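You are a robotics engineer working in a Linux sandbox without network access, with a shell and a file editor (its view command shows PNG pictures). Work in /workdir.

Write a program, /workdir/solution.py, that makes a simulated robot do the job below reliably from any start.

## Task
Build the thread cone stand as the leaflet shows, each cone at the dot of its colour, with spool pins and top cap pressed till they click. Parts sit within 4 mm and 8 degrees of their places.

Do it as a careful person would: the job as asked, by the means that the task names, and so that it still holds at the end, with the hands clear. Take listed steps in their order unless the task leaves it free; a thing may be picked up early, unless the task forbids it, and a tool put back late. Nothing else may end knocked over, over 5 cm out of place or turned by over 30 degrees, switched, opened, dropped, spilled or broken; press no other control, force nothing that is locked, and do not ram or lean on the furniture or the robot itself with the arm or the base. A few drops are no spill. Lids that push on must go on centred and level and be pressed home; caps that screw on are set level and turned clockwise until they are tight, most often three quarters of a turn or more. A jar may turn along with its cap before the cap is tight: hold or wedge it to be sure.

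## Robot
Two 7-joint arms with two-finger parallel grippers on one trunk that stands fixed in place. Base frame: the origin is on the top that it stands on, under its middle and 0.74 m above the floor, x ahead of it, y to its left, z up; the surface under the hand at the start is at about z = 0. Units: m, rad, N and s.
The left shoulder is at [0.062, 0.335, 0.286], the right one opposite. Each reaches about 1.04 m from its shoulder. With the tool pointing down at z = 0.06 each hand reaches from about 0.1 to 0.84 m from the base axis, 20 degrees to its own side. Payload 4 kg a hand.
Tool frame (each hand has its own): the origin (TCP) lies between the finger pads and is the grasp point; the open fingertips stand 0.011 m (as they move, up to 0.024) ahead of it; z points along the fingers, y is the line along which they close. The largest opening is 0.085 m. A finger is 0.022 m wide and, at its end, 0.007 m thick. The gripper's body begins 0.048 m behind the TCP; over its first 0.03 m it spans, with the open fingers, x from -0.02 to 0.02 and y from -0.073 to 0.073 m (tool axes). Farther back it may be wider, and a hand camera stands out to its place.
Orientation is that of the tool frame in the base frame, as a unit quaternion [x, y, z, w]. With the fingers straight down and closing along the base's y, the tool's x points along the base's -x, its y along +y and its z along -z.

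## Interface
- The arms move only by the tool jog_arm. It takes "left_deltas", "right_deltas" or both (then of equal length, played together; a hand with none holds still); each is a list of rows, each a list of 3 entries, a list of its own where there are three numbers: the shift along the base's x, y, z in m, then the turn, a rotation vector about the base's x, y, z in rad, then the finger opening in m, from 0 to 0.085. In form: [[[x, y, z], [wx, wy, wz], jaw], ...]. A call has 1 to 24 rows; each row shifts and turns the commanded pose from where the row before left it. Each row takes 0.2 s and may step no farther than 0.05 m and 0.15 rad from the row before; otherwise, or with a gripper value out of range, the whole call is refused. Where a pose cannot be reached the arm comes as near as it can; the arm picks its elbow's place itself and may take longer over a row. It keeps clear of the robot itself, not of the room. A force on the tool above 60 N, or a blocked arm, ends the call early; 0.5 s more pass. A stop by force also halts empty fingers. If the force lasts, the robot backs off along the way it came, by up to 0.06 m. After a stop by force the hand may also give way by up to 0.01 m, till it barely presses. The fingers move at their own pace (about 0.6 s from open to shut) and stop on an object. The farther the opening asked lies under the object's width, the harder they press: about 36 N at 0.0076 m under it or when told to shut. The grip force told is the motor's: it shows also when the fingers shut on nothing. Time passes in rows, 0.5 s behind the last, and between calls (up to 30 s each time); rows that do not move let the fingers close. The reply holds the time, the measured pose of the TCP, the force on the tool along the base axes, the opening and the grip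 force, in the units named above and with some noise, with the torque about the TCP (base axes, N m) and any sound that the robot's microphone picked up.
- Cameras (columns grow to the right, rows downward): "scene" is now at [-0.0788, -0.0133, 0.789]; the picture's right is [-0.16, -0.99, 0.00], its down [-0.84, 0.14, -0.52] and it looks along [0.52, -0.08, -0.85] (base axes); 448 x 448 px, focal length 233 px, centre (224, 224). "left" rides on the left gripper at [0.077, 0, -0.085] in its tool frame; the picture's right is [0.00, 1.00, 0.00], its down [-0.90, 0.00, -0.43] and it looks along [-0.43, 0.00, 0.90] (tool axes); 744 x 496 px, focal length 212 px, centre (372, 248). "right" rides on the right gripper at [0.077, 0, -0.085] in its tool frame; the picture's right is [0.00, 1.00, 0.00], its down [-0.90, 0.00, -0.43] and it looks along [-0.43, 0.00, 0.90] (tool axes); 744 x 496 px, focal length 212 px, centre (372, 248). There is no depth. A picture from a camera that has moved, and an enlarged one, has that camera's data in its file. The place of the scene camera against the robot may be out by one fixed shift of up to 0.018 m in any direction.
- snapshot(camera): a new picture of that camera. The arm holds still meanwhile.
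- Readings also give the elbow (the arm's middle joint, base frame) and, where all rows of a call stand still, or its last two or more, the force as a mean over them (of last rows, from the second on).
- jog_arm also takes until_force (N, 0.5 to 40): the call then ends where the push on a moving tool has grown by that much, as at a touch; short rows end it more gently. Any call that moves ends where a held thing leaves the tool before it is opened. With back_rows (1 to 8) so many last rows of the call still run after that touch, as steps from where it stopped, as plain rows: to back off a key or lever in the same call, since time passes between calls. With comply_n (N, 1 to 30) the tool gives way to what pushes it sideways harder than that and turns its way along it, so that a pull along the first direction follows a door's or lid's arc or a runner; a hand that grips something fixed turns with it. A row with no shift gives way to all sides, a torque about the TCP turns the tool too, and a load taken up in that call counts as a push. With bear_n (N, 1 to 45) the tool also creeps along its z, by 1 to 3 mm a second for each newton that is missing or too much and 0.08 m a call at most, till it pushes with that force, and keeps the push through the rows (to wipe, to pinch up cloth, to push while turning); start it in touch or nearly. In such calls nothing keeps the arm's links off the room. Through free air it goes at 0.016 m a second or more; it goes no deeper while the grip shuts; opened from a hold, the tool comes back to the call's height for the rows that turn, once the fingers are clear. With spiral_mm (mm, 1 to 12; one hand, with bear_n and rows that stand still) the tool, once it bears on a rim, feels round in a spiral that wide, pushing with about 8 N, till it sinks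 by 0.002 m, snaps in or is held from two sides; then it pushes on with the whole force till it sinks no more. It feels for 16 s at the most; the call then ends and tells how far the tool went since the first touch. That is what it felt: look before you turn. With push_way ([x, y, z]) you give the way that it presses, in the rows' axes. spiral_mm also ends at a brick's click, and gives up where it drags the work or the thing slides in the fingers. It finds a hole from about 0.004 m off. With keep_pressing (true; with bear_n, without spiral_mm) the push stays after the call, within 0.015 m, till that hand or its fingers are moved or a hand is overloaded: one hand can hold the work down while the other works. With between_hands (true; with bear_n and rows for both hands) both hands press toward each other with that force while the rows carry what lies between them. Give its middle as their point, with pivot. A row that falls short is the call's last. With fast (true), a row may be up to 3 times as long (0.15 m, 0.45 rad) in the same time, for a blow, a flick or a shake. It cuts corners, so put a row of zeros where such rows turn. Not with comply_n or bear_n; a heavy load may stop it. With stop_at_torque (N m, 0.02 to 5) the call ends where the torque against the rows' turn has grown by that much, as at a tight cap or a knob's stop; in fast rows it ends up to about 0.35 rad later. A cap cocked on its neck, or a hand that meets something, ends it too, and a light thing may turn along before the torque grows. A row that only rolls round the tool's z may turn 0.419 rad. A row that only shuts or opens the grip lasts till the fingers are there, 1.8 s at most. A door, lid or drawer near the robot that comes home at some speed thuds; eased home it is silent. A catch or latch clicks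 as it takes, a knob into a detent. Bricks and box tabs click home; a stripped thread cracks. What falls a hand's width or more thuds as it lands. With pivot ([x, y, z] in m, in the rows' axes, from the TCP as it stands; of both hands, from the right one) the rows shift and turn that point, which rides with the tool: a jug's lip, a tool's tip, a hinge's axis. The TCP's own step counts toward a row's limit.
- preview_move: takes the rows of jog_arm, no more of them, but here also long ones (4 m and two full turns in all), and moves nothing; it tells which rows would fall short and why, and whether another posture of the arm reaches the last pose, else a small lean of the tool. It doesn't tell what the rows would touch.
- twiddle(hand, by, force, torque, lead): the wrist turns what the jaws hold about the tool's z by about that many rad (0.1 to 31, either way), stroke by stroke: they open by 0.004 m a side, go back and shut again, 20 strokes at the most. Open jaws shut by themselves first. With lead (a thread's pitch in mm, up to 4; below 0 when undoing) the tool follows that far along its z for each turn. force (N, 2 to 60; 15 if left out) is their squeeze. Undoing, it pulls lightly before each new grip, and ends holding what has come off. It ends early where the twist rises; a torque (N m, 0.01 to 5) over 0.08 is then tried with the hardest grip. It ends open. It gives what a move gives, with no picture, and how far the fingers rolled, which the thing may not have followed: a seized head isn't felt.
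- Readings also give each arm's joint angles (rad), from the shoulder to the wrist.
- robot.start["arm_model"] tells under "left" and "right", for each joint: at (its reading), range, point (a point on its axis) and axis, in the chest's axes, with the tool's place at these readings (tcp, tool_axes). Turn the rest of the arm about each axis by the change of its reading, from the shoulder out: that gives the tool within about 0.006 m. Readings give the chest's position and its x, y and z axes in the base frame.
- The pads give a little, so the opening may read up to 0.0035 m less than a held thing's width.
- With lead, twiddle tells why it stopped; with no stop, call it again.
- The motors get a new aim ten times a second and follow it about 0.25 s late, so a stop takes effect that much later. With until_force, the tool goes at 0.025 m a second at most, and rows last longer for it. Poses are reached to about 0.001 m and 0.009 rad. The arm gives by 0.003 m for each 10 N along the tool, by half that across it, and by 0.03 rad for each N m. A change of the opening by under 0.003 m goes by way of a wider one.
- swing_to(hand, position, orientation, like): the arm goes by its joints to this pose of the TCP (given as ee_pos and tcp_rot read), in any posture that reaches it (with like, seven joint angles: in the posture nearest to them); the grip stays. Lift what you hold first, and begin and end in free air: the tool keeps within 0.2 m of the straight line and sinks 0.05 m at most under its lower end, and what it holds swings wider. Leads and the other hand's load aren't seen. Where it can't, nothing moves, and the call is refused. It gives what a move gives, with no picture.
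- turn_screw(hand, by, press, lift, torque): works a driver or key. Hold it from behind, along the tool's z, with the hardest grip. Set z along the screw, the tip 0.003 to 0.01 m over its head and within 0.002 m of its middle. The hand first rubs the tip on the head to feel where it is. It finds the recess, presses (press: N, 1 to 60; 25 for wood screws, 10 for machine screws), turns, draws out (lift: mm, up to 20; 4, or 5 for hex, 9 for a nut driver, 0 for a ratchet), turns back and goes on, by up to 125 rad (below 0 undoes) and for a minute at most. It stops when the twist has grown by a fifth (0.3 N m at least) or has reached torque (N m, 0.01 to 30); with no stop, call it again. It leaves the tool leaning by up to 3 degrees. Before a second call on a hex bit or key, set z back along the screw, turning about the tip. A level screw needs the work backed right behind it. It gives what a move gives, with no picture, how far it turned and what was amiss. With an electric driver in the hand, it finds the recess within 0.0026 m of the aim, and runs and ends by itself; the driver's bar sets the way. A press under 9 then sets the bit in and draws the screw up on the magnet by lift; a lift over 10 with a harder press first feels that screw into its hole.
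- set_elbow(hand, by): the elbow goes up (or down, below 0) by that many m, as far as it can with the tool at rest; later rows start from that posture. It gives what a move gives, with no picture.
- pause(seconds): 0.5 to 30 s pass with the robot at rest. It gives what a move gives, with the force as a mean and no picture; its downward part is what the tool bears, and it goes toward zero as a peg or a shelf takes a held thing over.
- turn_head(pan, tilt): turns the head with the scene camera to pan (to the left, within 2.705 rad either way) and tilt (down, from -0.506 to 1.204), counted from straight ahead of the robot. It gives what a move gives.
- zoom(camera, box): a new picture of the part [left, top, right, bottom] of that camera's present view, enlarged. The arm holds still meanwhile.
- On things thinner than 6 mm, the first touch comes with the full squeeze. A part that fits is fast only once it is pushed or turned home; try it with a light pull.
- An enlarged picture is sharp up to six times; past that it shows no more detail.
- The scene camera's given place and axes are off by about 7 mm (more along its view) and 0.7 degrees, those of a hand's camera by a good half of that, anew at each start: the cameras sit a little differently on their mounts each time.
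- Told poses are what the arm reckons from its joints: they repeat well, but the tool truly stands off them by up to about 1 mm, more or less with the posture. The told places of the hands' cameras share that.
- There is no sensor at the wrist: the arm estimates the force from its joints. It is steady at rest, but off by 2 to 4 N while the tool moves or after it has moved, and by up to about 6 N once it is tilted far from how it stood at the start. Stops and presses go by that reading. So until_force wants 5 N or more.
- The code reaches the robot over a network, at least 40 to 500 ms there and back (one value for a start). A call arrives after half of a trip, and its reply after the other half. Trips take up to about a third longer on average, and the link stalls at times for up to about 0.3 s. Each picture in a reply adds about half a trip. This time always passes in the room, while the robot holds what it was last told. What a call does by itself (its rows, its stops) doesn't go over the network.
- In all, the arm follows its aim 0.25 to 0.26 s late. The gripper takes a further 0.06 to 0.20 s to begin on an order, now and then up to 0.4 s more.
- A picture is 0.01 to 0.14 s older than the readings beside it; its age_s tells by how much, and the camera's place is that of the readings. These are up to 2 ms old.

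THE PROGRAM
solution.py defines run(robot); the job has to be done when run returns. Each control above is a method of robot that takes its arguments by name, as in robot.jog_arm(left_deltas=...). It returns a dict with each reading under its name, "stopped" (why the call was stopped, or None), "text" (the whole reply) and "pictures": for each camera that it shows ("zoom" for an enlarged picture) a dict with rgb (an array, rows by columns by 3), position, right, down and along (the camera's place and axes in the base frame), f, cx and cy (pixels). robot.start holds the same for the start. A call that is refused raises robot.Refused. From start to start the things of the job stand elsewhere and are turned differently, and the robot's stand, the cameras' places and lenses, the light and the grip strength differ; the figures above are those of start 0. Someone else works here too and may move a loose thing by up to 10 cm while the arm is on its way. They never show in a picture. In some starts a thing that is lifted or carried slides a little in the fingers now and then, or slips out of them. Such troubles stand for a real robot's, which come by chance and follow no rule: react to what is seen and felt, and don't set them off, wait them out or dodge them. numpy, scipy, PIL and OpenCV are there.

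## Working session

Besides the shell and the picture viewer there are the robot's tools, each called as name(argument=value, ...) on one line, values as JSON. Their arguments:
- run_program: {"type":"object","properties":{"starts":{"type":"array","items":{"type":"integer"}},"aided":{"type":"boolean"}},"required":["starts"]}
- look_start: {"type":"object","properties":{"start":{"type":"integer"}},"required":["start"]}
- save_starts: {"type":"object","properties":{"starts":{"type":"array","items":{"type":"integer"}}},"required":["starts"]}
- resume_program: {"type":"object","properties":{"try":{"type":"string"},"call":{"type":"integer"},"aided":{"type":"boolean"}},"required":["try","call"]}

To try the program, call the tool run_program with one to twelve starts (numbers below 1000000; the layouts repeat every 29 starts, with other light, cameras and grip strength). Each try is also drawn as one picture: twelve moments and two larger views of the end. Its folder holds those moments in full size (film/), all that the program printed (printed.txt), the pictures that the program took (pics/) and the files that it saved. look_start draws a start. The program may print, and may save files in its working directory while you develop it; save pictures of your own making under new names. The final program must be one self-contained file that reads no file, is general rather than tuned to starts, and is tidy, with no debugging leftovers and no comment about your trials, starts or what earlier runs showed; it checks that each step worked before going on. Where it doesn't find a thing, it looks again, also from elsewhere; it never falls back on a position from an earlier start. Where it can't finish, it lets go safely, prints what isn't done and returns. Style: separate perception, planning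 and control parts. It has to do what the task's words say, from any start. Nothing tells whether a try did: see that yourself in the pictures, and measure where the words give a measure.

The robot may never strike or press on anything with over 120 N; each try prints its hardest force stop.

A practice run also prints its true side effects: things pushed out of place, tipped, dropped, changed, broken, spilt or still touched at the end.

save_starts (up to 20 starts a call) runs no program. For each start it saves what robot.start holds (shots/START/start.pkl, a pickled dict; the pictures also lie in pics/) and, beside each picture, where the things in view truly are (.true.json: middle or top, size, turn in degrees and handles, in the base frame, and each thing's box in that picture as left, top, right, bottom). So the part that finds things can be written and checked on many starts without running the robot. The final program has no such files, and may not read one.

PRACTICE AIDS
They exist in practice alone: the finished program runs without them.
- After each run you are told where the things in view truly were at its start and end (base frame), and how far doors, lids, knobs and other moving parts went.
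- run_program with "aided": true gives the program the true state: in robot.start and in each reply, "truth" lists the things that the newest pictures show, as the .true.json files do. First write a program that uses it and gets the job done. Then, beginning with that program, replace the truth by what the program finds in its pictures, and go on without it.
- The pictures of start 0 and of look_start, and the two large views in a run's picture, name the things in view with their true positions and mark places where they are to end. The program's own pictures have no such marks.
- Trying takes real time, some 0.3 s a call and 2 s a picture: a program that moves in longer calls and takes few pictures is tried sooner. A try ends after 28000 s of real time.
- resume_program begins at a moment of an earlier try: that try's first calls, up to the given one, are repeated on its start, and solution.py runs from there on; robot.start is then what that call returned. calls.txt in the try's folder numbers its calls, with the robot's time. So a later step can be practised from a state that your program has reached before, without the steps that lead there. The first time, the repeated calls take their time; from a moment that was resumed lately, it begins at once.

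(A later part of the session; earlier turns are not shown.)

View /workdir/m2.png

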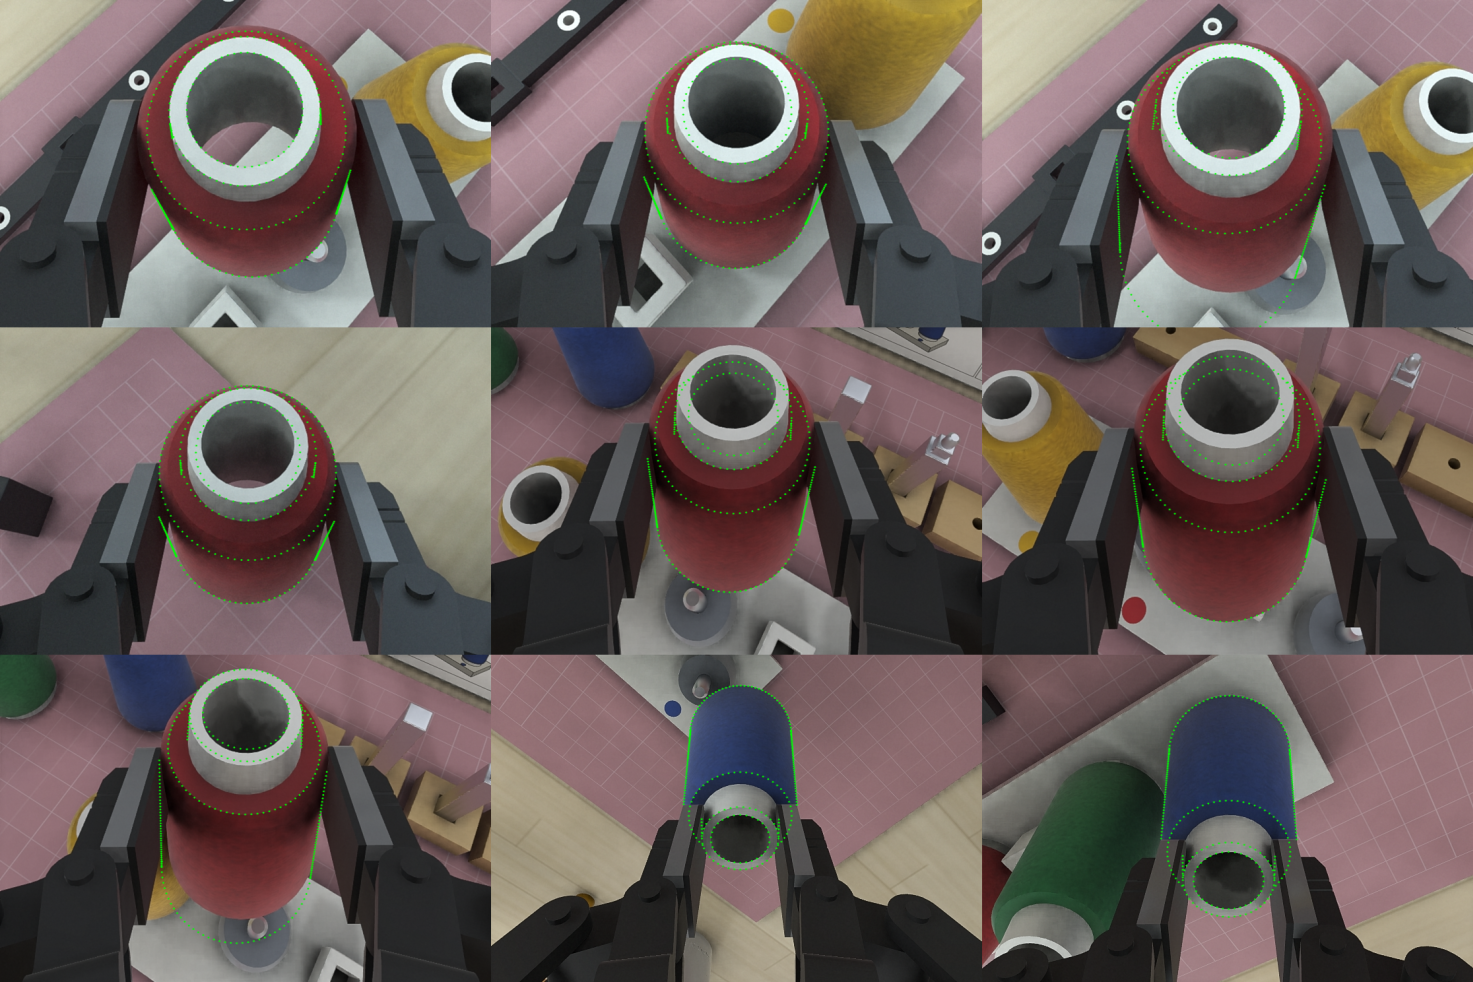

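```bash
cd /workdir; wc -l src/*.py; cat src/g_bench.py
```

```text
    20 src/a_head.py
   262 src/b_geometry.py
   159 src/c_shapes.py
   180 src/d_fit.py
   122 src/e_colour.py
   172 src/f_parts.py
   328 src/g_bench.py
   103 src/h_chain.py
   315 src/i_plan.py
   140 src/m_control.py
   535 src/p_job.py
  2336 total
SURE = 0.6


@dataclass(eq=False)
class Thing:
    """A part on the table; its state is loose, racked or seated. Setbacks holds, by arm and pitch,
    the added cost of the grips that have failed on it."""
    kind: Kind
    pose: Pose
    state: str = "loose"
    rating: float = 1.0
    scale: float = 0.0
    inspected: bool = False
    staged: int = 0
    setbacks: Counter = field(default_factory=Counter)

    @property
    def body(self):
        return self.kind.shape, self.pose

    @property
    def middle(self):
        return self.pose.to_world(self.kind.shape.middle)


def overlap(body, other):
    """How deep a body's surface reaches into another body; below 0 where they are apart."""
    (shape, pose), (other_shape, other_pose) = body, other
    apart = np.linalg.norm(pose.to_world(shape.middle) - other_pose.to_world(other_shape.middle))
    if apart > shape.radius + other_shape.radius:
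        return shape.radius + other_shape.radius - apart
    return -other_shape.distance(other_pose.to_local(pose.to_world(shape.surface))).min()


def refit(view, thing, screens):
    """A close fit of a thing whose pose is well known."""
    spin = 0 if thing.kind.round and abs(thing.pose.axis[2]) > 0.8 else min(0.03, 0.0015 / thing.kind.shape.radius)
    return fit_shape(*thing.body, [view], [0.002, 0.002, 0.0003, 0.003, 0.003, spin], screens=screens)


def fit_slim(view, load, pose, axes, pivot):
    """Fits a slim part between the fingers by its ends. Its slide along itself hardly shows and is left
    to be felt; a wide tip is looked for only once it has failed to go in."""
    kind, tips = load.kind, np.linspace(-0.18, 0.18, 19) if load.setbacks else [0.0]
    fits = [fit_shape(kind.shape.ends, pose.turned_about(pivot, rot(tip * axes[:, 1])), [view],
                      [0.0017, 0.0004, 0.0002, 0, 0.012, 0], axes, pivot) for tip in tips]
    best = max(fits, key=lambda fit: fit.support - 0.5 * angle_of(fit.pose.R @ pose.R.T))
    return fit_shape(kind.shape, best.pose, [view], [0, 0.0003, 0, 0.003, 0, 0.006 * (not kind.round)], axes, pivot)


def fit_held(view, load, tool):
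    """Fits a part between the fingers, which may have slid down or tipped from the pose at which they
    took it."""
    kind, pose, pivot, closing = load.kind, tool @ load.taken, tool.to_world(0.012 * Z), tool.R[:, 1]
    down = -unit(Z - closing * closing[2])
    axes = np.c_[np.cross(closing, down), closing, down]
    if kind.slim:
        return fit_slim(view, load, pose, axes, pivot)

    def fits_from(starts, spread):
        return [fit_shape(kind.shape, start, [view], spread, axes, pivot) for start in starts]

    room = kind.shape.height - kind.grip + 0.012
    fits = fits_from(pose.shifted(np.outer(np.arange(0, room, 0.002), down)), [0.0007, 0.0005, 0.0012, 0.004, 0.012, 0.006])
    fits += fits_from([pose, pose.shifted(0.01 * down)], [0.002, 0.0005, 0.004, 0.004, 0.08, 0.02])
    if max(fit.support for fit in fits) < 0.5:
        leans = [rot(side * kind.slope * unit(np.cross(closing, pose.axis))) for side in (0, 1, -1)]
        fits += fits_from([pose.turned_about(pivot, rot(tip * closing) @ lean).shifted(slide * down)
                           for lean in leans[:3 if kind.slope else 1] for tip in np.linspace(-0.3, 0.3, 7)
                           for slide in np.arange(-0.008, room, 0.008)], [0.002, 0.001, 0.003, 0.025, 0.04, 0.02])

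    def merit(fit):
        tipped, moved = angle_of(fit.pose.R @ pose.R.T) > 0.035, np.linalg.norm(fit.pose.p - pose.p) > 0.003
        return fit.support - 0.05 * tipped - 0.04 * moved + 0.02 * (fit is fits[0])

    return max(fits, key=merit)


class Bench:
    """What is known of the things on the table."""

    def __init__(self, board, plate):
        self.things, self.seated, self.ghosts = [], {}, []
        self.missing = LOOSE_PARTS + RACKED_PARTS
        self.lost_at = None
        self.board = board
        self.put_plate(plate)

    def put_plate(self, plate):
        """Takes a new pose of the plate, which carries the seated parts along."""
        for thing in self.seated.values():
            thing.pose = plate @ self.plate.inverse() @ thing.pose
        self.plate = plate
        self.ground = Relief([(BOARD, self.board), (PLATE, plate)], 0.0)

    def wall_gap(self, points):
        return WALL_Y - self.board.to_local(points)[..., 1]

    def on_table(self, points):
        local = self.board.to_local(points)[..., :2]
        return ((local > TABLE_LOW) & (local < TABLE_HIGH)).all(axis=-1) & (points[..., 0] > -0.03)

    def stand_gap(self, points):
        """How far the points are from the plate's row of holes, seen from above."""
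        x, y, _ = np.moveaxis(self.plate.to_local(points), -1, 0)
        return np.hypot((np.abs(x) - HOLES_X[-1]).clip(0), y)

    def slots(self, kind):
        """The poses of the rack's slots for a slim part."""
        row, z = (PIN_SLOTS, PIN_SLOT_FLOOR) if kind is PIN else (MAST_SLOTS, MAT_TOP)
        return [self.board @ Pose([x, RACK_Y, z]) for x in row]

    def measure_board(self, guess, views):
        """Fits the board, and notes the pins and masts in its rack, these in the order that fits better."""
        starts = [upright(guess.p, yaw) for yaw in (guess.yaw, self.plate.yaw)]
        self.board = max((fit_shape(BOARD, start, views, [0.004, 0.004, 0, 0, 0, 0.008], screens=[(PLATE, self.plate)])
                          for start in starts), key=lambda fit: fit.support).pose
        self.put_plate(self.plate)

        def support(masts):
            return sum(fit_shape(kind.shape, slot, [view], [0.002, 0.002, 0.0005, 0, 0, 0]).support
                       for kind, slot in zip(masts, self.slots(LOWER_MAST)) for view in views)

        masts = max(itertools.permutations((LOWER_MAST, UPPER_MAST)), key=support)
        for kind, slot in zip((PIN,) * 4 + masts, self.slots(PIN) + self.slots(LOWER_MAST)):
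            self.things.append(Thing(kind, slot, "racked", inspected=True))

    def bodies(self, without=None):
        return [(BOARD, self.board), (LEAFLET, self.board), (PLATE, self.plate)] + [
            thing.body for thing in self.things if thing is not without]

    def seat(self, step):
        """The pose at which the step's part ends: in line with the part that it goes on."""
        seat = self.plate @ Pose([step.x, 0, step.z])
        return Pose(self.seated[step.on].pose.p, seat.R).at_height(seat.p[2]) if step.on else seat

    def target(self, step):
        """The body that takes up the step's part."""
        if not step.on:
            return PLATE, self.plate
        below = self.seated[step.on]
        return BAR_WITH_PEG if below.kind is BAR else below.kind.shape, below.pose

    def note_seated(self, step, pose):
        self.seated[step] = Thing(step.kind, pose, "seated")
        self.things.append(self.seated[step])
        self.missing.remove(step.kind)

    def note_unseated(self, step):
        thing = self.seated.pop(step)
        self.things.remove(thing)
        self.missing.append(step.kind)
        self.lost_at = thing.middle

    def after(self, steps):
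        """The bench as it will be once the steps are done."""
        later = copy.copy(self)
        later.things, later.seated, later.missing = list(self.things), dict(self.seated), list(self.missing)
        for step in steps:
            for thing in later.free(step.kind)[:1]:
                later.forget(thing)
            later.note_seated(step, later.seat(step))
        return later

    def free(self, kind):
        """The likeliest sightings of the kind's parts that are yet to be built in."""
        found = sorted((t for t in self.things if t.kind is kind and t.state != "seated"), key=lambda t: -t.rating)
        return found[:self.missing.count(kind)]

    def unseen(self):
        """The kinds of which some part has not been seen well."""
        return {kind for kind in self.missing
                if sum(t.rating > SURE or t.inspected for t in self.free(kind)) < self.missing.count(kind)}

    def forget(self, thing, ghost=False):
        """Drops a thing; a ghost is a place that only looked like it."""
        self.things.remove(thing)
        if ghost:
            self.ghosts.append(thing)

    def open_to(self, view, kind):
        """A test of which places in the view a loose part of the kind may be seen at."""
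        others = [t.body for t in self.things
                  if t.state != "loose" or t.kind is not kind and t.rating > SURE and t in self.free(t.kind)]
        walls = [(LEAFLET, self.board), (POST, Pose()), (COLUMNS, Pose())]

        def wanted(spots):
            on_table = self.on_table(spots)
            on_table[on_table] = view.shows(spots[on_table], others + walls, margin=0)
            return on_table

        return wanted, others

    def update(self, view, kinds=()):
        """Drops the loose parts that are gone from the view, and looks in it for those of the given
        kinds and for all that are not known well."""
        kinds = set(kinds)
        for thing in [t for t in self.things if t.state == "loose" and not t.kind.slim]:
            corners, screens = thing.pose.to_world(thing.kind.shape.corners), self.bodies(thing)[1:]
            if view.scale(thing.middle) * thing.kind.width > 13 and view.shows(corners, screens).mean() > 0.8:
                if match_colour(view, thing.kind, thing.pose, 0.012)[0] < 0.15:
                    self.forget(thing, ghost=thing.rating < SURE and not thing.inspected)
                    kinds.add(thing.kind)
                    self.lost_at = thing.middle if thing.rating > SURE else self.lost_at
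        for kind in sorted(kinds | self.unseen(), key=lambda k: (-k.shape.radius, k.name)):
            if kind.slim and self._back_in_rack(view, kind):
                continue
            wanted, others = self.open_to(view, kind)
            for sighting in sight_parts(view, kind, self.ground, others, wanted):
                if not kind.slim or self._plausible(kind, sighting.pose, others):
                    self._merge(Thing(kind, sighting.pose, "loose", sighting.rating, sighting.scale))
            self._prune()
        if not self.unseen():
            self.lost_at = None

    def _back_in_rack(self, view, kind):
        """Looks whether a slim part has fallen back into one of the empty slots."""
        spread = [0.0005, 0.0005, 0, 0.03, 0.03, 0.1 * (not kind.round)]
        for slot in self.slots(kind):
            empty = all(np.linalg.norm(t.pose.p - slot.p) > 0.005 for t in self.things if t.state == "racked")
            if empty and view.scale(slot.p) * kind.width > 5.5:
                fit = fit_shape(kind.shape, slot, [view], spread, pivot=slot.p, screens=self.open_to(view, kind)[1])
                if fit.support + match_colour(view, kind, fit.pose, 0)[0] > 0.95:
                    self.things.append(Thing(kind, fit.pose, "racked", inspected=True))
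                    return True
        return False

    def _plausible(self, kind, pose, others):
        """Whether a part can be at the pose; the plate's edges look like slim parts that lie there."""
        depth = max(overlap((kind.shape, pose), other) for other in others + [(PLATE, self.plate)])
        if not kind.slim:
            return depth < 0.005
        points = self.plate.to_local(pose.to_world(kind.shape.surface))
        off_edge = PLATE.solids[0].distance(points * [1, 1, 0] + PLATE_TOP / 2 * Z)
        return depth < 0.002 and np.abs(off_edge).mean() > 0.0075

    def _prune(self):
        """Drops the sightings that clash with a better one, and those that are one too many of their kind
        if they are doubtful or right beside a part of the same colour."""
        def clash(thing, other):
            play = 0.3 * thing.kind.width
            within = other.kind.shape.distance(other.pose.to_local(thing.middle)) < play
            return within or overlap(other.body, thing.body) > play

        def doubtful(thing):
            alike = [t for t in self.things if t is not thing and t.kind.material == thing.kind.material]
            return thing.rating < SURE or any(overlap(thing.body, other.body) > -0.015 for other in alike)

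        for thing in sorted(self.things, key=lambda t: t.rating):
            if thing.state == "loose" and not thing.inspected:
                clashes = any(other.rating > thing.rating and clash(thing, other) for other in self.things)
                if clashes or thing not in self.free(thing.kind) and doubtful(thing):
                    self.forget(thing)

    def _merge(self, new):
        def close(thing):
            reach = 0.5 * new.kind.width + 0.5 * new.kind.shape.radius
            return thing.kind is new.kind and np.linalg.norm(thing.middle - new.middle) < reach

        if new.rating < 0.65 and any(map(close, self.ghosts)):
            return
        old = next((t for t in self.things if t.state == "loose" and close(t)), None)
        if old is None:
            self.things.append(new)
        elif old.inspected and np.linalg.norm(old.middle - new.middle) < 0.008:
            return
        elif new.rating + 0.1 * np.log(new.scale / old.scale) > old.rating or new.rating > 0.7:
            old.pose, old.rating, old.scale, old.inspected = new.pose, new.rating, new.scale, False

    def inspect(self, view, thing):
        """Measures a loose thing in a close view; it counts as inspected if it is really there."""
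        kind = thing.kind
        wanted, others = self.open_to(view, kind)
        sightings = sight_parts(view, kind, self.ground, others, wanted, tries=6)
        sightings = [s for s in sightings if np.linalg.norm(s.pose.p - thing.pose.p) < 2.2 * kind.shape.radius]
        sightings.append(fit_part(view, kind, thing.pose, [(thing.pose, 0.016)], others))
        best = max(sightings, key=lambda s: s.rating)
        if kind.slim and best.pose.tilt > 0.8:
            sightings += [fit_part(view, kind, pose, [(pose, 0.004)], others) for pose in end_for_end(kind, best.pose)]
        best = max(sightings, key=lambda s: s.rating)
        thing.pose, thing.rating, thing.scale = right_way_round(view, best, others) if kind is CAP else best
        whole = view.frames(thing.pose.to_world(kind.shape.corners)).all()
        clear = thing.rating > (0.45 if kind.slim else 0.5)
        thing.inspected = whole and clear and self._plausible(kind, thing.pose, others)


class Eyes:
    """Takes pictures and keeps what is known of each camera."""

    def __init__(self, robot, arms):
        self.robot, self.arms = robot, arms
        self.mounts = {}
        self.lenses = {name: View(picture) for name, picture in robot.start["pictures"].items()}
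        self.mat = {name: mat_colour(view.rgb) for name, view in self.lenses.items()}

    def take(self, camera, points=None):
        """A view from the camera, enlarged to the points where there are some."""
        if points is None:
            picture = self.robot.snapshot(camera=camera)["pictures"][camera]
            self.lenses[camera] = View(picture)
        else:
            picture = self.robot.zoom(camera=camera, box=self._box(camera, points))["pictures"]["zoom"]
        view = View(picture, self.mounts.get(camera, Pose()), [(POST, Pose())])
        for side, arm in self.arms.items():
            view.screens += [(finger_shape(max(round(arm.width * 1000) - 1, 0)), arm.pose)]
            view.screens += [] if side == camera else [(WRIST, arm.pose), (arm.chain.links(arm.joints), Pose())]
        colour = mat_colour(view.rgb)
        if colour is not None and (points is None or self.mat[camera] is None):
            self.mat[camera] = colour
        view.masks = colour_masks(view, self.mat["scene"] if self.mat[camera] is None else self.mat[camera])
        return view

    def _box(self, camera, points):
        lens = self.lenses[camera]
        lens.pose = self.arms[camera].pose @ CAMERA if camera in self.arms else lens.told
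        lens.pose = lens.pose @ self.mounts.get(camera, Pose())
        pixels = lens.project(points).clip(0, lens.size)
        low, high = pixels.min(axis=0), pixels.max(axis=0)
        half = lens.size / 2 * np.clip(((high - low) / lens.size).max(), 1 / 6, 1)
        middle = np.clip((low + high) / 2, half, lens.size - half)
        return np.r_[middle - half, middle + half].tolist()


def around(shape, pose, margin):
    corners = pose.to_world(shape.corners)
    return np.concatenate([corners + margin * d for d in (X, -X, Y, -Y)])
```

```bash
cd /workdir; cat src/p_job.py
```

```text
# ======================================================================================
# The job
# ======================================================================================

class SeatTrouble(Trouble):
    """A part and its seat did not meet as planned."""


class Builder:
    """Surveys the table and carries out the leaflet's steps, checking each."""

    def __init__(self, robot):
        self.robot = robot
        self.arms = [Arm(robot, side) for side in ("left", "right")]
        self.eyes = Eyes(robot, {arm.side: arm for arm in self.arms})
        self.bench, self.steps, self.unclicked = None, [], []

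    # ---- moving about

    def travel(self, arm, goals, then=None):
        """Moves to the first of the goals that has a clear route and returns its number. then gives,
        for a goal's number, a pose that must be in reach from there."""
        for other in self.arms:
            if other is not arm:
                self.park(other)
        if arm.reversed and all(np.linalg.norm(goal.p - arm.pose.p) > 0.2 for goal in goals):
            self.park(arm)
        return self.move(arm, goals, then)

    def move(self, arm, goals, then=None):
        planner = Planner(self.bench)
        for retry in (False, True):
            for number, goal in enumerate(goals):
                for path in itertools.islice(planner.routes(arm, goal, arm.load), 3):
                    if arm.can_follow(stack([path, then(number)]) if then else path):
                        arm.follow(path)
                        return number
            if goals and not retry:
                arm.raise_elbow()
        raise Trouble(f"the {arm.side} arm finds no way")

    def park(self, arm):
        if not arm.resting:
            self.move(arm, list(parked(arm)))
            if arm.reversed:
                arm.unwind()
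            arm.resting = True

    def look_at(self, arm, points, distance, near=None, unlike=(), without=None):
        planner = Planner(self.bench, without)
        self.travel(arm, planner.viewpoints(arm, points, distance, near or arm.aim, unlike))

    def by_nearness(self, point, arms):
        return sorted(arms, key=lambda arm: np.linalg.norm(point - arm.chain.shoulder) + 0.15 * arm.reluctance)

    @property
    def sighted_arms(self):
        """The arms whose cameras have been measured."""
        return [arm for arm in self.arms if arm.side in self.eyes.mounts]

    # ---- finding things

    def survey(self):
        """Finds the board, the plate and the parts, and measures the cameras on the way."""
        for arm in self.arms:
            arm.raise_elbow()
            arm.go(raised(arm), 0.04)
        views, plate, colours, board = self.find_stand()
        self.bench = bench = Bench(upright(board.p * [1, 1, 0], board.yaw), plate)
        self.steps = leaflet_steps(colours)
        for arm in self.arms:
            arm.wall_gap = bench.wall_gap
        plates, close = [], []
        for arm in self.by_nearness(plate.p, self.arms)[::-1]:
            try:
                found, wide = self.calibrate(arm)
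                plates, close = plates + [found], close + wide
            except Trouble as trouble:
                print(f"Trouble: {trouble}.")
        if not plates:
            raise Trouble("neither hand camera makes out the plate")
        bench.put_plate(upright(np.mean([found.p for found in plates], axis=0), plates[-1].yaw))
        bench.measure_board(bench.plate @ plate.inverse() @ bench.board, close)
        self.eyes.mounts["scene"] = views[0].told.inverse() @ bench.board @ board.inverse() @ views[0].told
        for view in views:
            view.pose = view.told @ self.eyes.mounts["scene"]
        for view in close + views[1:]:
            bench.update(view, LOOSE_PARTS if view in close[::2] else ())
        self.search(lambda: not bench.unseen(), seen=views[1:] + close, limit=8)

    def find_stand(self):
        """Scene views, with the plate, its dots' colours and the board as the scene camera has them."""
        for pan, tilt in ((0, 1.05), (0.3, 0.95), (-0.3, 0.95)):
            self.robot.turn_head(pan=pan, tilt=tilt)
            views = self.scene_views()
            for plate, colours in filter(None, map(find_plate, views[1:])):
                board = find_board(views[0], plate)
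                if board:
                    spread = [0.002, 0.002, 0.004, 0.005, 0.005, 0.005]
                    return views, plate, colours, fit_shape(BOARD, board, views, spread, screens=[(PLATE, plate)]).pose
        raise Trouble("the base plate on its board is not to be seen")

    def scene_views(self):
        """The scene camera's whole view, then enlarged parts that cover the table."""
        return [self.eyes.take("scene")] + [self.eyes.take("scene", rectangle(0.25, 0.27, 0.03, (x, y)))
                                            for y in (0, -0.33, 0.33) for x in (0.5, 0.2, 0.85)]

    def calibrate(self, arm):
        """Measures a hand camera's place on its mount; returns the plate's pose and some wide views."""
        poses, zooms, wide = [], [], []
        for _ in range(6):
            self.look_at(arm, self.bench.plate.to_world(PLATE.corners[4:8]), 0.3, unlike=poses)
            poses.append(arm.pose)
            zooms.append(self.eyes.take(arm.side, around(PLATE, self.bench.plate, 0.035)))
            wide.append(self.eyes.take(arm.side))
            if len(zooms) >= 3:
                found = find_plate(zooms[0]) or find_plate(zooms[-1])
                result = calibrate(zooms, found[0] if found else self.bench.plate)
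                if result:
                    self.eyes.mounts[arm.side] = result[0]
                    for view in wide:
                        view.pose = view.told @ result[0]
                    return result[1], wide
        raise Trouble(f"the {arm.side} camera cannot make out the plate")

    def search(self, found, seen=(), limit=16):
        """Looks over the table from the hands until found: first where something went missing and at
        what the views in seen hide."""
        bench = self.bench
        local = level_grid(np.arange(-0.52, 0.55, 0.04), np.arange(-0.42, 0.35, 0.04)) + 0.02 * Z
        spots = bench.board.to_world(local)
        spots[:, 2] = bench.ground.under(spots) + 0.008
        spots = spots[bench.on_table(spots) & (LEAFLET.distance(local) > 0.01)]
        spots = spots[(POST.distance(spots) > 0.02) & (COLUMNS.distance(spots) > 0.02)]
        rank = np.linalg.norm(spots - (bench.board.p if bench.lost_at is None else bench.lost_at), axis=1)
        rank += np.any([view.shows(spots, bench.bodies()) & (view.scale(spots) > 450) for view in seen], axis=0)
        spots = spots[np.argsort(rank)]
        for _ in range(limit):
            if found() or not len(spots):
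                break
            view = self.view_of(circle(0.04, 0, 8) + spots[0], 0.27)
            if view:
                bench.update(view)
                spots = spots[1:][~(view.shows(spots[1:], bench.bodies(), 20) & (view.scale(spots[1:]) > 550))]
            else:
                spots = spots[np.linalg.norm(spots - spots[0], axis=1) > 0.07]
        return found()

    def view_of(self, points, distance, unlike=()):
        """A wide view of the points from whichever hand gets there, or None."""
        for arm in self.by_nearness(points.mean(axis=0), self.sighted_arms):
            goals = Planner(self.bench).viewpoints(arm, points, distance, arm.aim, unlike)
            if goals:
                with contextlib.suppress(Trouble):
                    self.travel(arm, goals)
                    return self.eyes.take(arm.side)
        return None

    # ---- taking a part

    def choose(self, kind, seat):
        """A part of the kind and the ways to take it: to the seat, or else to the resting places that
        come with them."""
        if not self.search(lambda: self.bench.free(kind)):
            raise Trouble(f"no {kind.name} is to be found")
        things = sorted(self.bench.free(kind), key=lambda t: np.linalg.norm(t.middle - (seat or self.bench.plate).p)
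                        - 0.3 * (t.rating > SURE) - t.inspected)
        for direct, limit in ((True, 6), (False, 16), (True, 16), (False, 28)) if seat else ((False, 16),):
            for thing in things:
                planner = Planner(self.bench, thing)
                if not direct and thing.staged > 2:
                    continue
                lies = thing.pose.tilt > 0.8
                for goals in [seat @ kind.symmetries] if direct else self.resting_places(planner, kind, lies):
                    ways = planner.transfers(thing, goals, self.sighted_arms, limit, anyhow=not direct)
                    if ways:
                        return thing, ways, None if direct else goals
        return things[0], [], None

    def resting_places(self, planner, kind, may_lie):
        """Sets of poses at which a part may be set down: standing, or else on its side."""
        spots = planner.free_spots(kind, [arm for arm in self.sighted_arms if not arm.hemmed_in] or self.arms)
        standing = [spot @ kind.symmetries for spot in spots]
        turns = attitudes(kind)[np.abs(attitudes(kind)[:, 2, 2]) < 0.5]
        turns = np.r_[turns, turns @ rot(np.pi * Z)]
        lying = [resting(kind.shape, turns, spot.p, self.bench.ground) for spot in spots if may_lie and len(turns)]
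        return [stack(goals) for goals in (standing, lying) if goals]

    def fetch(self, kind, seat):
        """Picks up a part in a grip that suits the seat, and returns the arm that has it. With no seat,
        only puts the part aside."""
        for _ in range(12):
            if self.bench.lost_at is not None:
                self.search(lambda: not self.bench.unseen(), limit=4)
                self.bench.lost_at = None
            thing, ways, stage = self.choose(kind, seat)
            arm = ways[0].arm if ways else self.by_nearness(thing.middle, self.sighted_arms)[0]
            ways = [way for way in ways if way.arm is arm]
            try:
                if not thing.inspected:
                    self.inspect(arm, thing, hovering(ways[0].grasp) if ways else arm.aim)
                elif not ways:
                    self.shove(thing)
                elif self.take(thing, ways):
                    if stage:
                        self.set_down(arm, stage, thing.staged + 1)
                    if not (stage and seat):
                        return arm
            except Trouble:
                thing.setbacks.update({(arm, way.hold.pitch): 3 for way in ways})
                raise
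        raise Trouble(f"the {kind.name} was not picked up")

    def make_room(self, steps):
        """Puts aside the parts of these steps that the growing stand would hem in."""
        for number, step in enumerate(steps):
            later = self.bench.after(steps[:number])
            seats = later.seat(step) @ step.kind.symmetries
            for thing in later.free(step.kind):
                near = thing.state == "loose" and later.stand_gap(thing.middle) < STAND_ROOM
                if near and not Planner(later, thing).transfers(thing, seats, self.sighted_arms, 5):
                    self.insist(lambda: self.fetch(step.kind, None), 2, needed=False)

    def inspect(self, arm, thing, near):
        """Measures a loose thing from close by, and forgets it if it is not there."""
        shape, tried = thing.kind.shape, []
        while len(tried) < 3 and thing in self.bench.things and not thing.inspected:
            self.look_at(arm, thing.pose.to_world(shape.corners), 0.22 + 0.3 * shape.radius, near, tried, thing)
            tried.append(arm.pose)
            self.bench.update(self.eyes.take(arm.side), [thing.kind])
            if thing in self.bench.things:
                self.bench.inspect(self.eyes.take(arm.side, around(*thing.body, 0.025)), thing)
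        if thing in self.bench.things and not thing.inspected:
            self.bench.forget(thing, ghost=True)

    def take(self, thing, ways):
        """Grips the thing in the first way that works out; returns False if it has to be looked at anew."""
        arm, kind = ways[0].arm, thing.kind
        arm.opening = ways[0].hold.opening
        way = ways[self.travel(arm, [hovering(way.grasp) for way in ways], lambda i: ways[i].grasp)]
        if arm.opening != way.hold.opening:
            arm.grip(way.hold.opening)
        if not self.still_clear(arm, thing, way.grasp):
            return False
        view = self.eyes.take(arm.side, around(*thing.body, 0.012))
        fit = refit(view, thing, self.bench.bodies(thing))
        if fit.support < 0.3 or np.linalg.norm(fit.pose.to_world(kind.shape.middle) - thing.middle) > 0.006:
            thing.state, thing.inspected = "loose", False
            return False
        grasp = fit.pose @ thing.pose.inverse() @ way.grasp
        arm.go(hovering(grasp).shifted(0.3 * (grasp.p - hovering(grasp).p)))
        for force in (7, 9):
            touched = arm.feel(grasp, force) and gap(arm.pose, grasp) > 0.003
            if not touched:
                break
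        tool = arm.pose
        if not touched:
            arm.grip(0)
        if touched or not (-0.002 if kind.slim else -0.005) < arm.width - way.hold.width < 0.007:
            arm.grip(way.hold.opening)
            arm.go(hovering(grasp))
            thing.setbacks[arm, way.hold.pitch] += 1
            thing.state, thing.inspected = "loose", False
            if kind.slim and sum(thing.setbacks.values()) > 1:
                self.bench.forget(thing, ghost=True)
            return False
        self.bench.forget(thing)
        held = way.hold.pose.inverse().shifted((tool.inverse() @ grasp).p * [1, 0, 1])
        arm.load = Load(kind, held, held, arm.width)
        arm.go(arm.aim.shifted(0.5 * (hovering(arm.aim).p - arm.aim.p)), 0.01)
        return True

    def shove(self, thing):
        """Pushes a part out of a place where the fingers cannot get round it."""
        ways = Planner(self.bench, thing).shoves(thing, self.sighted_arms) if thing.staged < 2 else []
        if not ways:
            self.bench.forget(thing)
            raise Trouble(f"the {thing.kind.name} cannot be taken where it is")
        arm = ways[0].arm
        ways = [way for way in ways if way.arm is arm]
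        arm.grip(0)
        way = ways[self.travel(arm, [hovering(way.tool) for way in ways], lambda i: ways[i].tool)]
        if self.still_clear(arm, thing, way.tool) and not arm.feel(way.tool, 8):
            arm.feel(way.tool.shifted(way.shift), 10)
            thing.pose = thing.pose.shifted((arm.pose.p - way.tool.p - SHOVE_RUN_UP * unit(way.shift)) * [1, 1, 0])
            thing.staged += 1
            arm.go(arm.aim.shifted(-0.003 * unit(way.shift)))
        thing.inspected = False
        arm.go(arm.aim.at_height(hovering(way.tool).p[2]))

    def still_clear(self, arm, thing, grasp):
        """Looks round from above a grasp; returns whether nothing has been moved into the hand's way."""
        self.bench.update(self.eyes.take(arm.side))
        if thing not in self.bench.things or self.bench.lost_at is not None:
            return False
        return np.isfinite(Planner(self.bench, thing).crowding(grasp.flat(), hand_points(millimetres(arm.opening)))[0])

    def set_down(self, arm, goals, staged):
        """Leaves the load at one of the goal poses, to be taken again."""
        load = arm.load
        places = Planner(self.bench).placings(arm, load, goals)
        tools = [place @ load.held.inverse() for place in places]
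        number = self.travel(arm, [tool.shifted(0.04 * Z) for tool in tools], lambda i: tools[i])
        self.measure_load(arm)
        tool = places[number] @ load.held.inverse()
        arm.go(tool.shifted(0.02 * Z))
        for force in (5, 9):
            if arm.pose.p[2] > tool.p[2] + 0.004:
                arm.feel(tool.shifted(-0.005 * Z), force, GENTLE_STEP)
        arm.release()
        self.bench.things.append(Thing(load.kind, places[number], scale=1000, staged=staged))
        arm.go(hovering(arm.aim))

    # ---- putting a part in

    def measure_load(self, arm, view=None):
        """Fits the load's pose in the fingers; returns whether it was made out."""
        view = view or self.eyes.take(arm.side, around(arm.load.kind.shape, arm.pose @ arm.load.held, 0.02))
        fit = fit_held(view, arm.load, arm.pose)
        made_out = fit.support > 0.3 or arm.load.kind.slim
        if made_out:
            arm.load.held = arm.pose.inverse() @ fit.pose
        return made_out

    def sight_in(self, arm, step):
        """Brings the load near its seat and measures both; returns the pose that the load must take."""
        load = arm.load
        for attempt in range(4):
            planner = Planner(self.bench)
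            ways = [(goal, peek) for goal in planner.placings(arm, load, self.bench.seat(step) @ step.kind.symmetries)
                    for peek in planner.peeks(arm, load, goal, step)[attempt:attempt + 2]]
            goal = ways[self.travel(arm, [peek for _, peek in ways], lambda i: ways[i][0] @ load.held.inverse())][0]
            mouth, before = goal.p + step.entry * Z, load.held
            view = self.eyes.take(arm.side, np.r_[around(load.kind.shape, arm.pose @ load.held, 0.012),
                                                  circle(0.02, 0, 8) + mouth])
            if not self.measure_load(arm, view) or gap(before, load.held) > 0.008:
                continue
            shape, pose = self.bench.target(step)
            screens = [thing.body for thing in self.bench.things if thing.pose is not pose]
            screens.append((load.kind.shape, arm.pose @ load.held))
            fit = fit_shape(shape, pose, [view], [0.002, 0.002, 0, 0.003, 0.003, 0.006], pivot=mouth, screens=screens)
            if fit.support > 0.3:
                return goal.shifted(((fit.pose @ pose.inverse()).to_world(mouth) - mouth) * [1, 1, 0])
        raise SeatTrouble(f"the seat of the {step.kind.name} was not made out")

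    def gauge(self, arm, step):
        """Touches down beside the seat's mouth, to feel how far a slim part has slid in the fingers."""
        load, beside = arm.load, self.bench.seat(step) @ Pose([0.005, 0.005, step.entry])
        places = Planner(self.bench).placings(arm, load, beside @ step.kind.symmetries)
        tools = [place @ load.held.inverse() for place in places]
        tool = tools[self.travel(arm, [tool.shifted(0.03 * Z) for tool in tools], lambda i: tools[i])]
        arm.feel(tool.shifted(-0.014 * Z), 6, GENTLE_STEP)
        load.taken = load.held = arm.pose.inverse() @ (arm.pose @ load.held).at_height(beside.p[2])
        arm.go(arm.aim.shifted(0.025 * Z))

    def slide_in(self, arm, step, goal):
        """Lowers the load onto its seat, trying round the mouth if it stands on the rim; returns whether
        it went in."""
        load = arm.load
        for offset in around_mouth(arm.aim):
            tool = goal.shifted(offset) @ load.held.inverse()
            above, below = tool.shifted((step.entry + 0.02) * Z), tool.shifted(-0.005 * Z)
            arm.go(above)
            arm.feel(below, 6, GENTLE_STEP if step.entry < 0.03 else 0.004)
            height = arm.pose.p[2] - tool.p[2]
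            if height > (SEATED if step.clicks else 0.0025) and abs(height - step.entry) > 0.0015:
                arm.feel(below, 10, GENTLE_STEP)
            if arm.pose.p[2] - tool.p[2] > SEATED and not load.kind.slim:
                self.measure_load(arm)
            if (arm.pose @ load.held).p[2] < goal.p[2] + SEATED or step.clicks and arm.clicked:
                return True
            arm.go(arm.aim.at_height(above.p[2]))
        return False

    def press_home(self, arm, force):
        """Presses down from a touch, and eases off again."""
        if not arm.feel(arm.aim.shifted(-0.015 * Z), force, 0.0015):
            arm.jog(stack([arm.aim.at_height(arm.pose.p[2])]))

    def press_with_fingertips(self, arm, top):
        """Presses on a part's top with the shut hand, where the grip was too weak to make it click."""
        arm.grip(0)
        tool = Pose(top - fingertip_reach(0) * arm.aim.axis, arm.aim.R)
        self.travel(arm, [tool.shifted(0.03 * Z)], lambda _: tool)
        if arm.feel(tool.shifted(-0.004 * Z), 8):
            self.press_home(arm, 35)
        arm.go(hovering(arm.aim))

    def put_in(self, step):
        """Fetches the step's part, unless a hand has it already, and leaves it on its seat."""
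        arm = next((arm for arm in self.arms if arm.load), None) or self.fetch(step.kind, self.bench.seat(step))
        if step.kind.slim:
            self.gauge(arm, step)
        goal = self.sight_in(arm, step)
        arm.clicked = False
        if not self.slide_in(arm, step, goal):
            raise SeatTrouble(f"the {step.kind.name} did not go in")
        if step.clicks and not arm.clicked:
            self.press_home(arm, 24)
        self.bench.note_seated(step, goal)
        arm.release()
        arm.go(hovering(arm.aim))

    def confirm(self, arm, step):
        """Checks that a released part is on its seat, from elsewhere too if need be."""
        thing, tried = self.bench.seated[step], []
        shape, goal = thing.body
        for attempt in range(3):
            if attempt:
                self.look_at(arm, goal.to_world(shape.corners), 0.22, unlike=tried, without=thing)
            tried.append(arm.pose)
            view, screens = self.eyes.take(arm.side, around(shape, goal, 0.012)), self.bench.bodies(thing)
            fit = fit_shape(shape, goal, [view], [0.0015, 0.0015, 0.001, 0.008, 0.008, 0], screens=screens)
            if fit.support > 0.3:
                thing.pose = Pose(fit.pose.p, goal.R).at_height(goal.p[2])
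                return
        self.bench.note_unseated(step)
        raise SeatTrouble(f"the {step.kind.name} is not on its seat")

    def install(self, step):
        if step not in self.bench.seated:
            self.put_in(step)
        thing = self.bench.seated[step]
        arm = min(self.sighted_arms, key=lambda arm: np.linalg.norm(arm.pose.p - thing.middle))
        if step.clicks and not arm.clicked:
            self.press_with_fingertips(arm, thing.pose.to_world(step.kind.shape.height * Z))
        self.confirm(arm, step)
        if step.clicks and not arm.clicked:
            self.unclicked.append(step)

    # ---- the whole job

    def recover(self):
        """Finds out after a trouble whether the hands still hold their loads, and sets down one that
        has failed twice, to take it anew."""
        for arm in self.arms:
            if arm.load:
                load, arm.load = arm.load, None
                arm.grip(0)
                if arm.width > 0.4 * load.width:
                    arm.load = load
                    load.setbacks += 1
                    if load.setbacks > 1 + load.kind.slim:
                        self.unload(arm)
                else:
                    self.bench.lost_at = arm.pose.p * [1, 1, 0]
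                    arm.grip(load.width + GRASP_PLAY)

    def check_plate(self):
        """Looks whether the plate, with what is built on it, has been moved."""
        bench = self.bench
        arm = min(self.sighted_arms, key=lambda arm: (arm.load is None, arm.reluctance))
        with contextlib.suppress(Trouble):
            self.look_at(arm, bench.plate.to_world(PLATE.corners[4:8]), 0.33)
        view = self.eyes.take(arm.side, around(PLATE, bench.plate, 0.1))
        found = find_plate(view)
        fits = [fit_shape(PLATE, start, [view], [0.004, 0.004, 0, 0, 0, 0.03], screens=bench.bodies()[3:])
                for start in [bench.plate] + ([found[0]] if found else [])]
        fit = max(fits, key=lambda fit: fit.support)
        if fit.support > 0.4 and gap(fit.pose, bench.plate) > 0.002:
            bench.put_plate(fit.pose)

    def unload(self, arm):
        """Sets the load down wherever the arm can."""
        for goals in self.resting_places(Planner(self.bench), arm.load.kind, True):
            with contextlib.suppress(Trouble):
                return self.set_down(arm, goals, 1)

    def let_go(self, arm):
        """Lowers the load onto whatever is right below it, and leaves it there."""
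        arm.feel(arm.aim.at_height(0), 6)
        arm.release()
        arm.go(hovering(arm.aim))

    def insist(self, action, attempts, needed=True):
        """Tries an action until it goes through."""
        for attempts_left in reversed(range(attempts)):
            try:
                return action()
            except (Trouble, self.robot.Refused) as trouble:
                self.recover()
                if needed and not attempts_left:
                    raise
                print(f"Trouble: {trouble}.")
                if isinstance(trouble, SeatTrouble):
                    self.check_plate()

    def review(self):
        """Looks the finished stand over from two sides, and takes off the list what is out of place."""
        outer = {step: thing for step, thing in self.bench.seated.items() if step.kind in (*CONES.values(), BAR, CAP)}
        points, doubtful, poses = np.array([thing.middle for thing in outer.values()]), set(outer), []
        arm = self.by_nearness(self.bench.plate.p, self.sighted_arms)[0]
        for _ in range(3):
            with contextlib.suppress(Trouble):
                self.look_at(arm, points, 0.3, unlike=poses)
            poses.append(arm.pose)
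            view = self.eyes.take(arm.side, np.r_[points + 0.06 * Z, points - 0.06 * Z])
            doubtful = {step for step in doubtful
                        if refit(view, outer[step], self.bench.bodies(outer[step])).support <= 0.3}
            if not doubtful:
                break
        for step in doubtful:
            self.bench.note_unseated(step)

    def build(self):
        self.survey()
        first_cone = next(number for number, step in enumerate(self.steps) if step.kind in CONES.values())
        for number, step in enumerate(self.steps):
            if number == first_cone:
                self.make_room(self.steps[number:])
            self.insist(lambda: self.install(step), 7)
        self.review()

    def finish(self):
        """Sets down what the hands hold, takes them clear and tells what is not done."""
        for arm in self.arms if self.bench else []:
            if arm.load:
                self.unload(arm)
            with contextlib.suppress(Trouble):
                if arm.load:
                    self.let_go(arm)
                self.park(arm)
        undone = [step.kind.name for step in self.steps if step not in self.bench.seated]
        undone += [step.kind.name + " (no click heard)" for step in self.unclicked] + ["all parts"] * (not self.steps)
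        print("Not in place: " + ", ".join(undone) + "." if undone else "The stand is built.")


def run(robot):
    builder = Builder(robot)
    try:
        builder.build()
    except (Trouble, robot.Refused) as trouble:
        print(f"Stopped: {trouble}.")
    finally:
        builder.finish()
```

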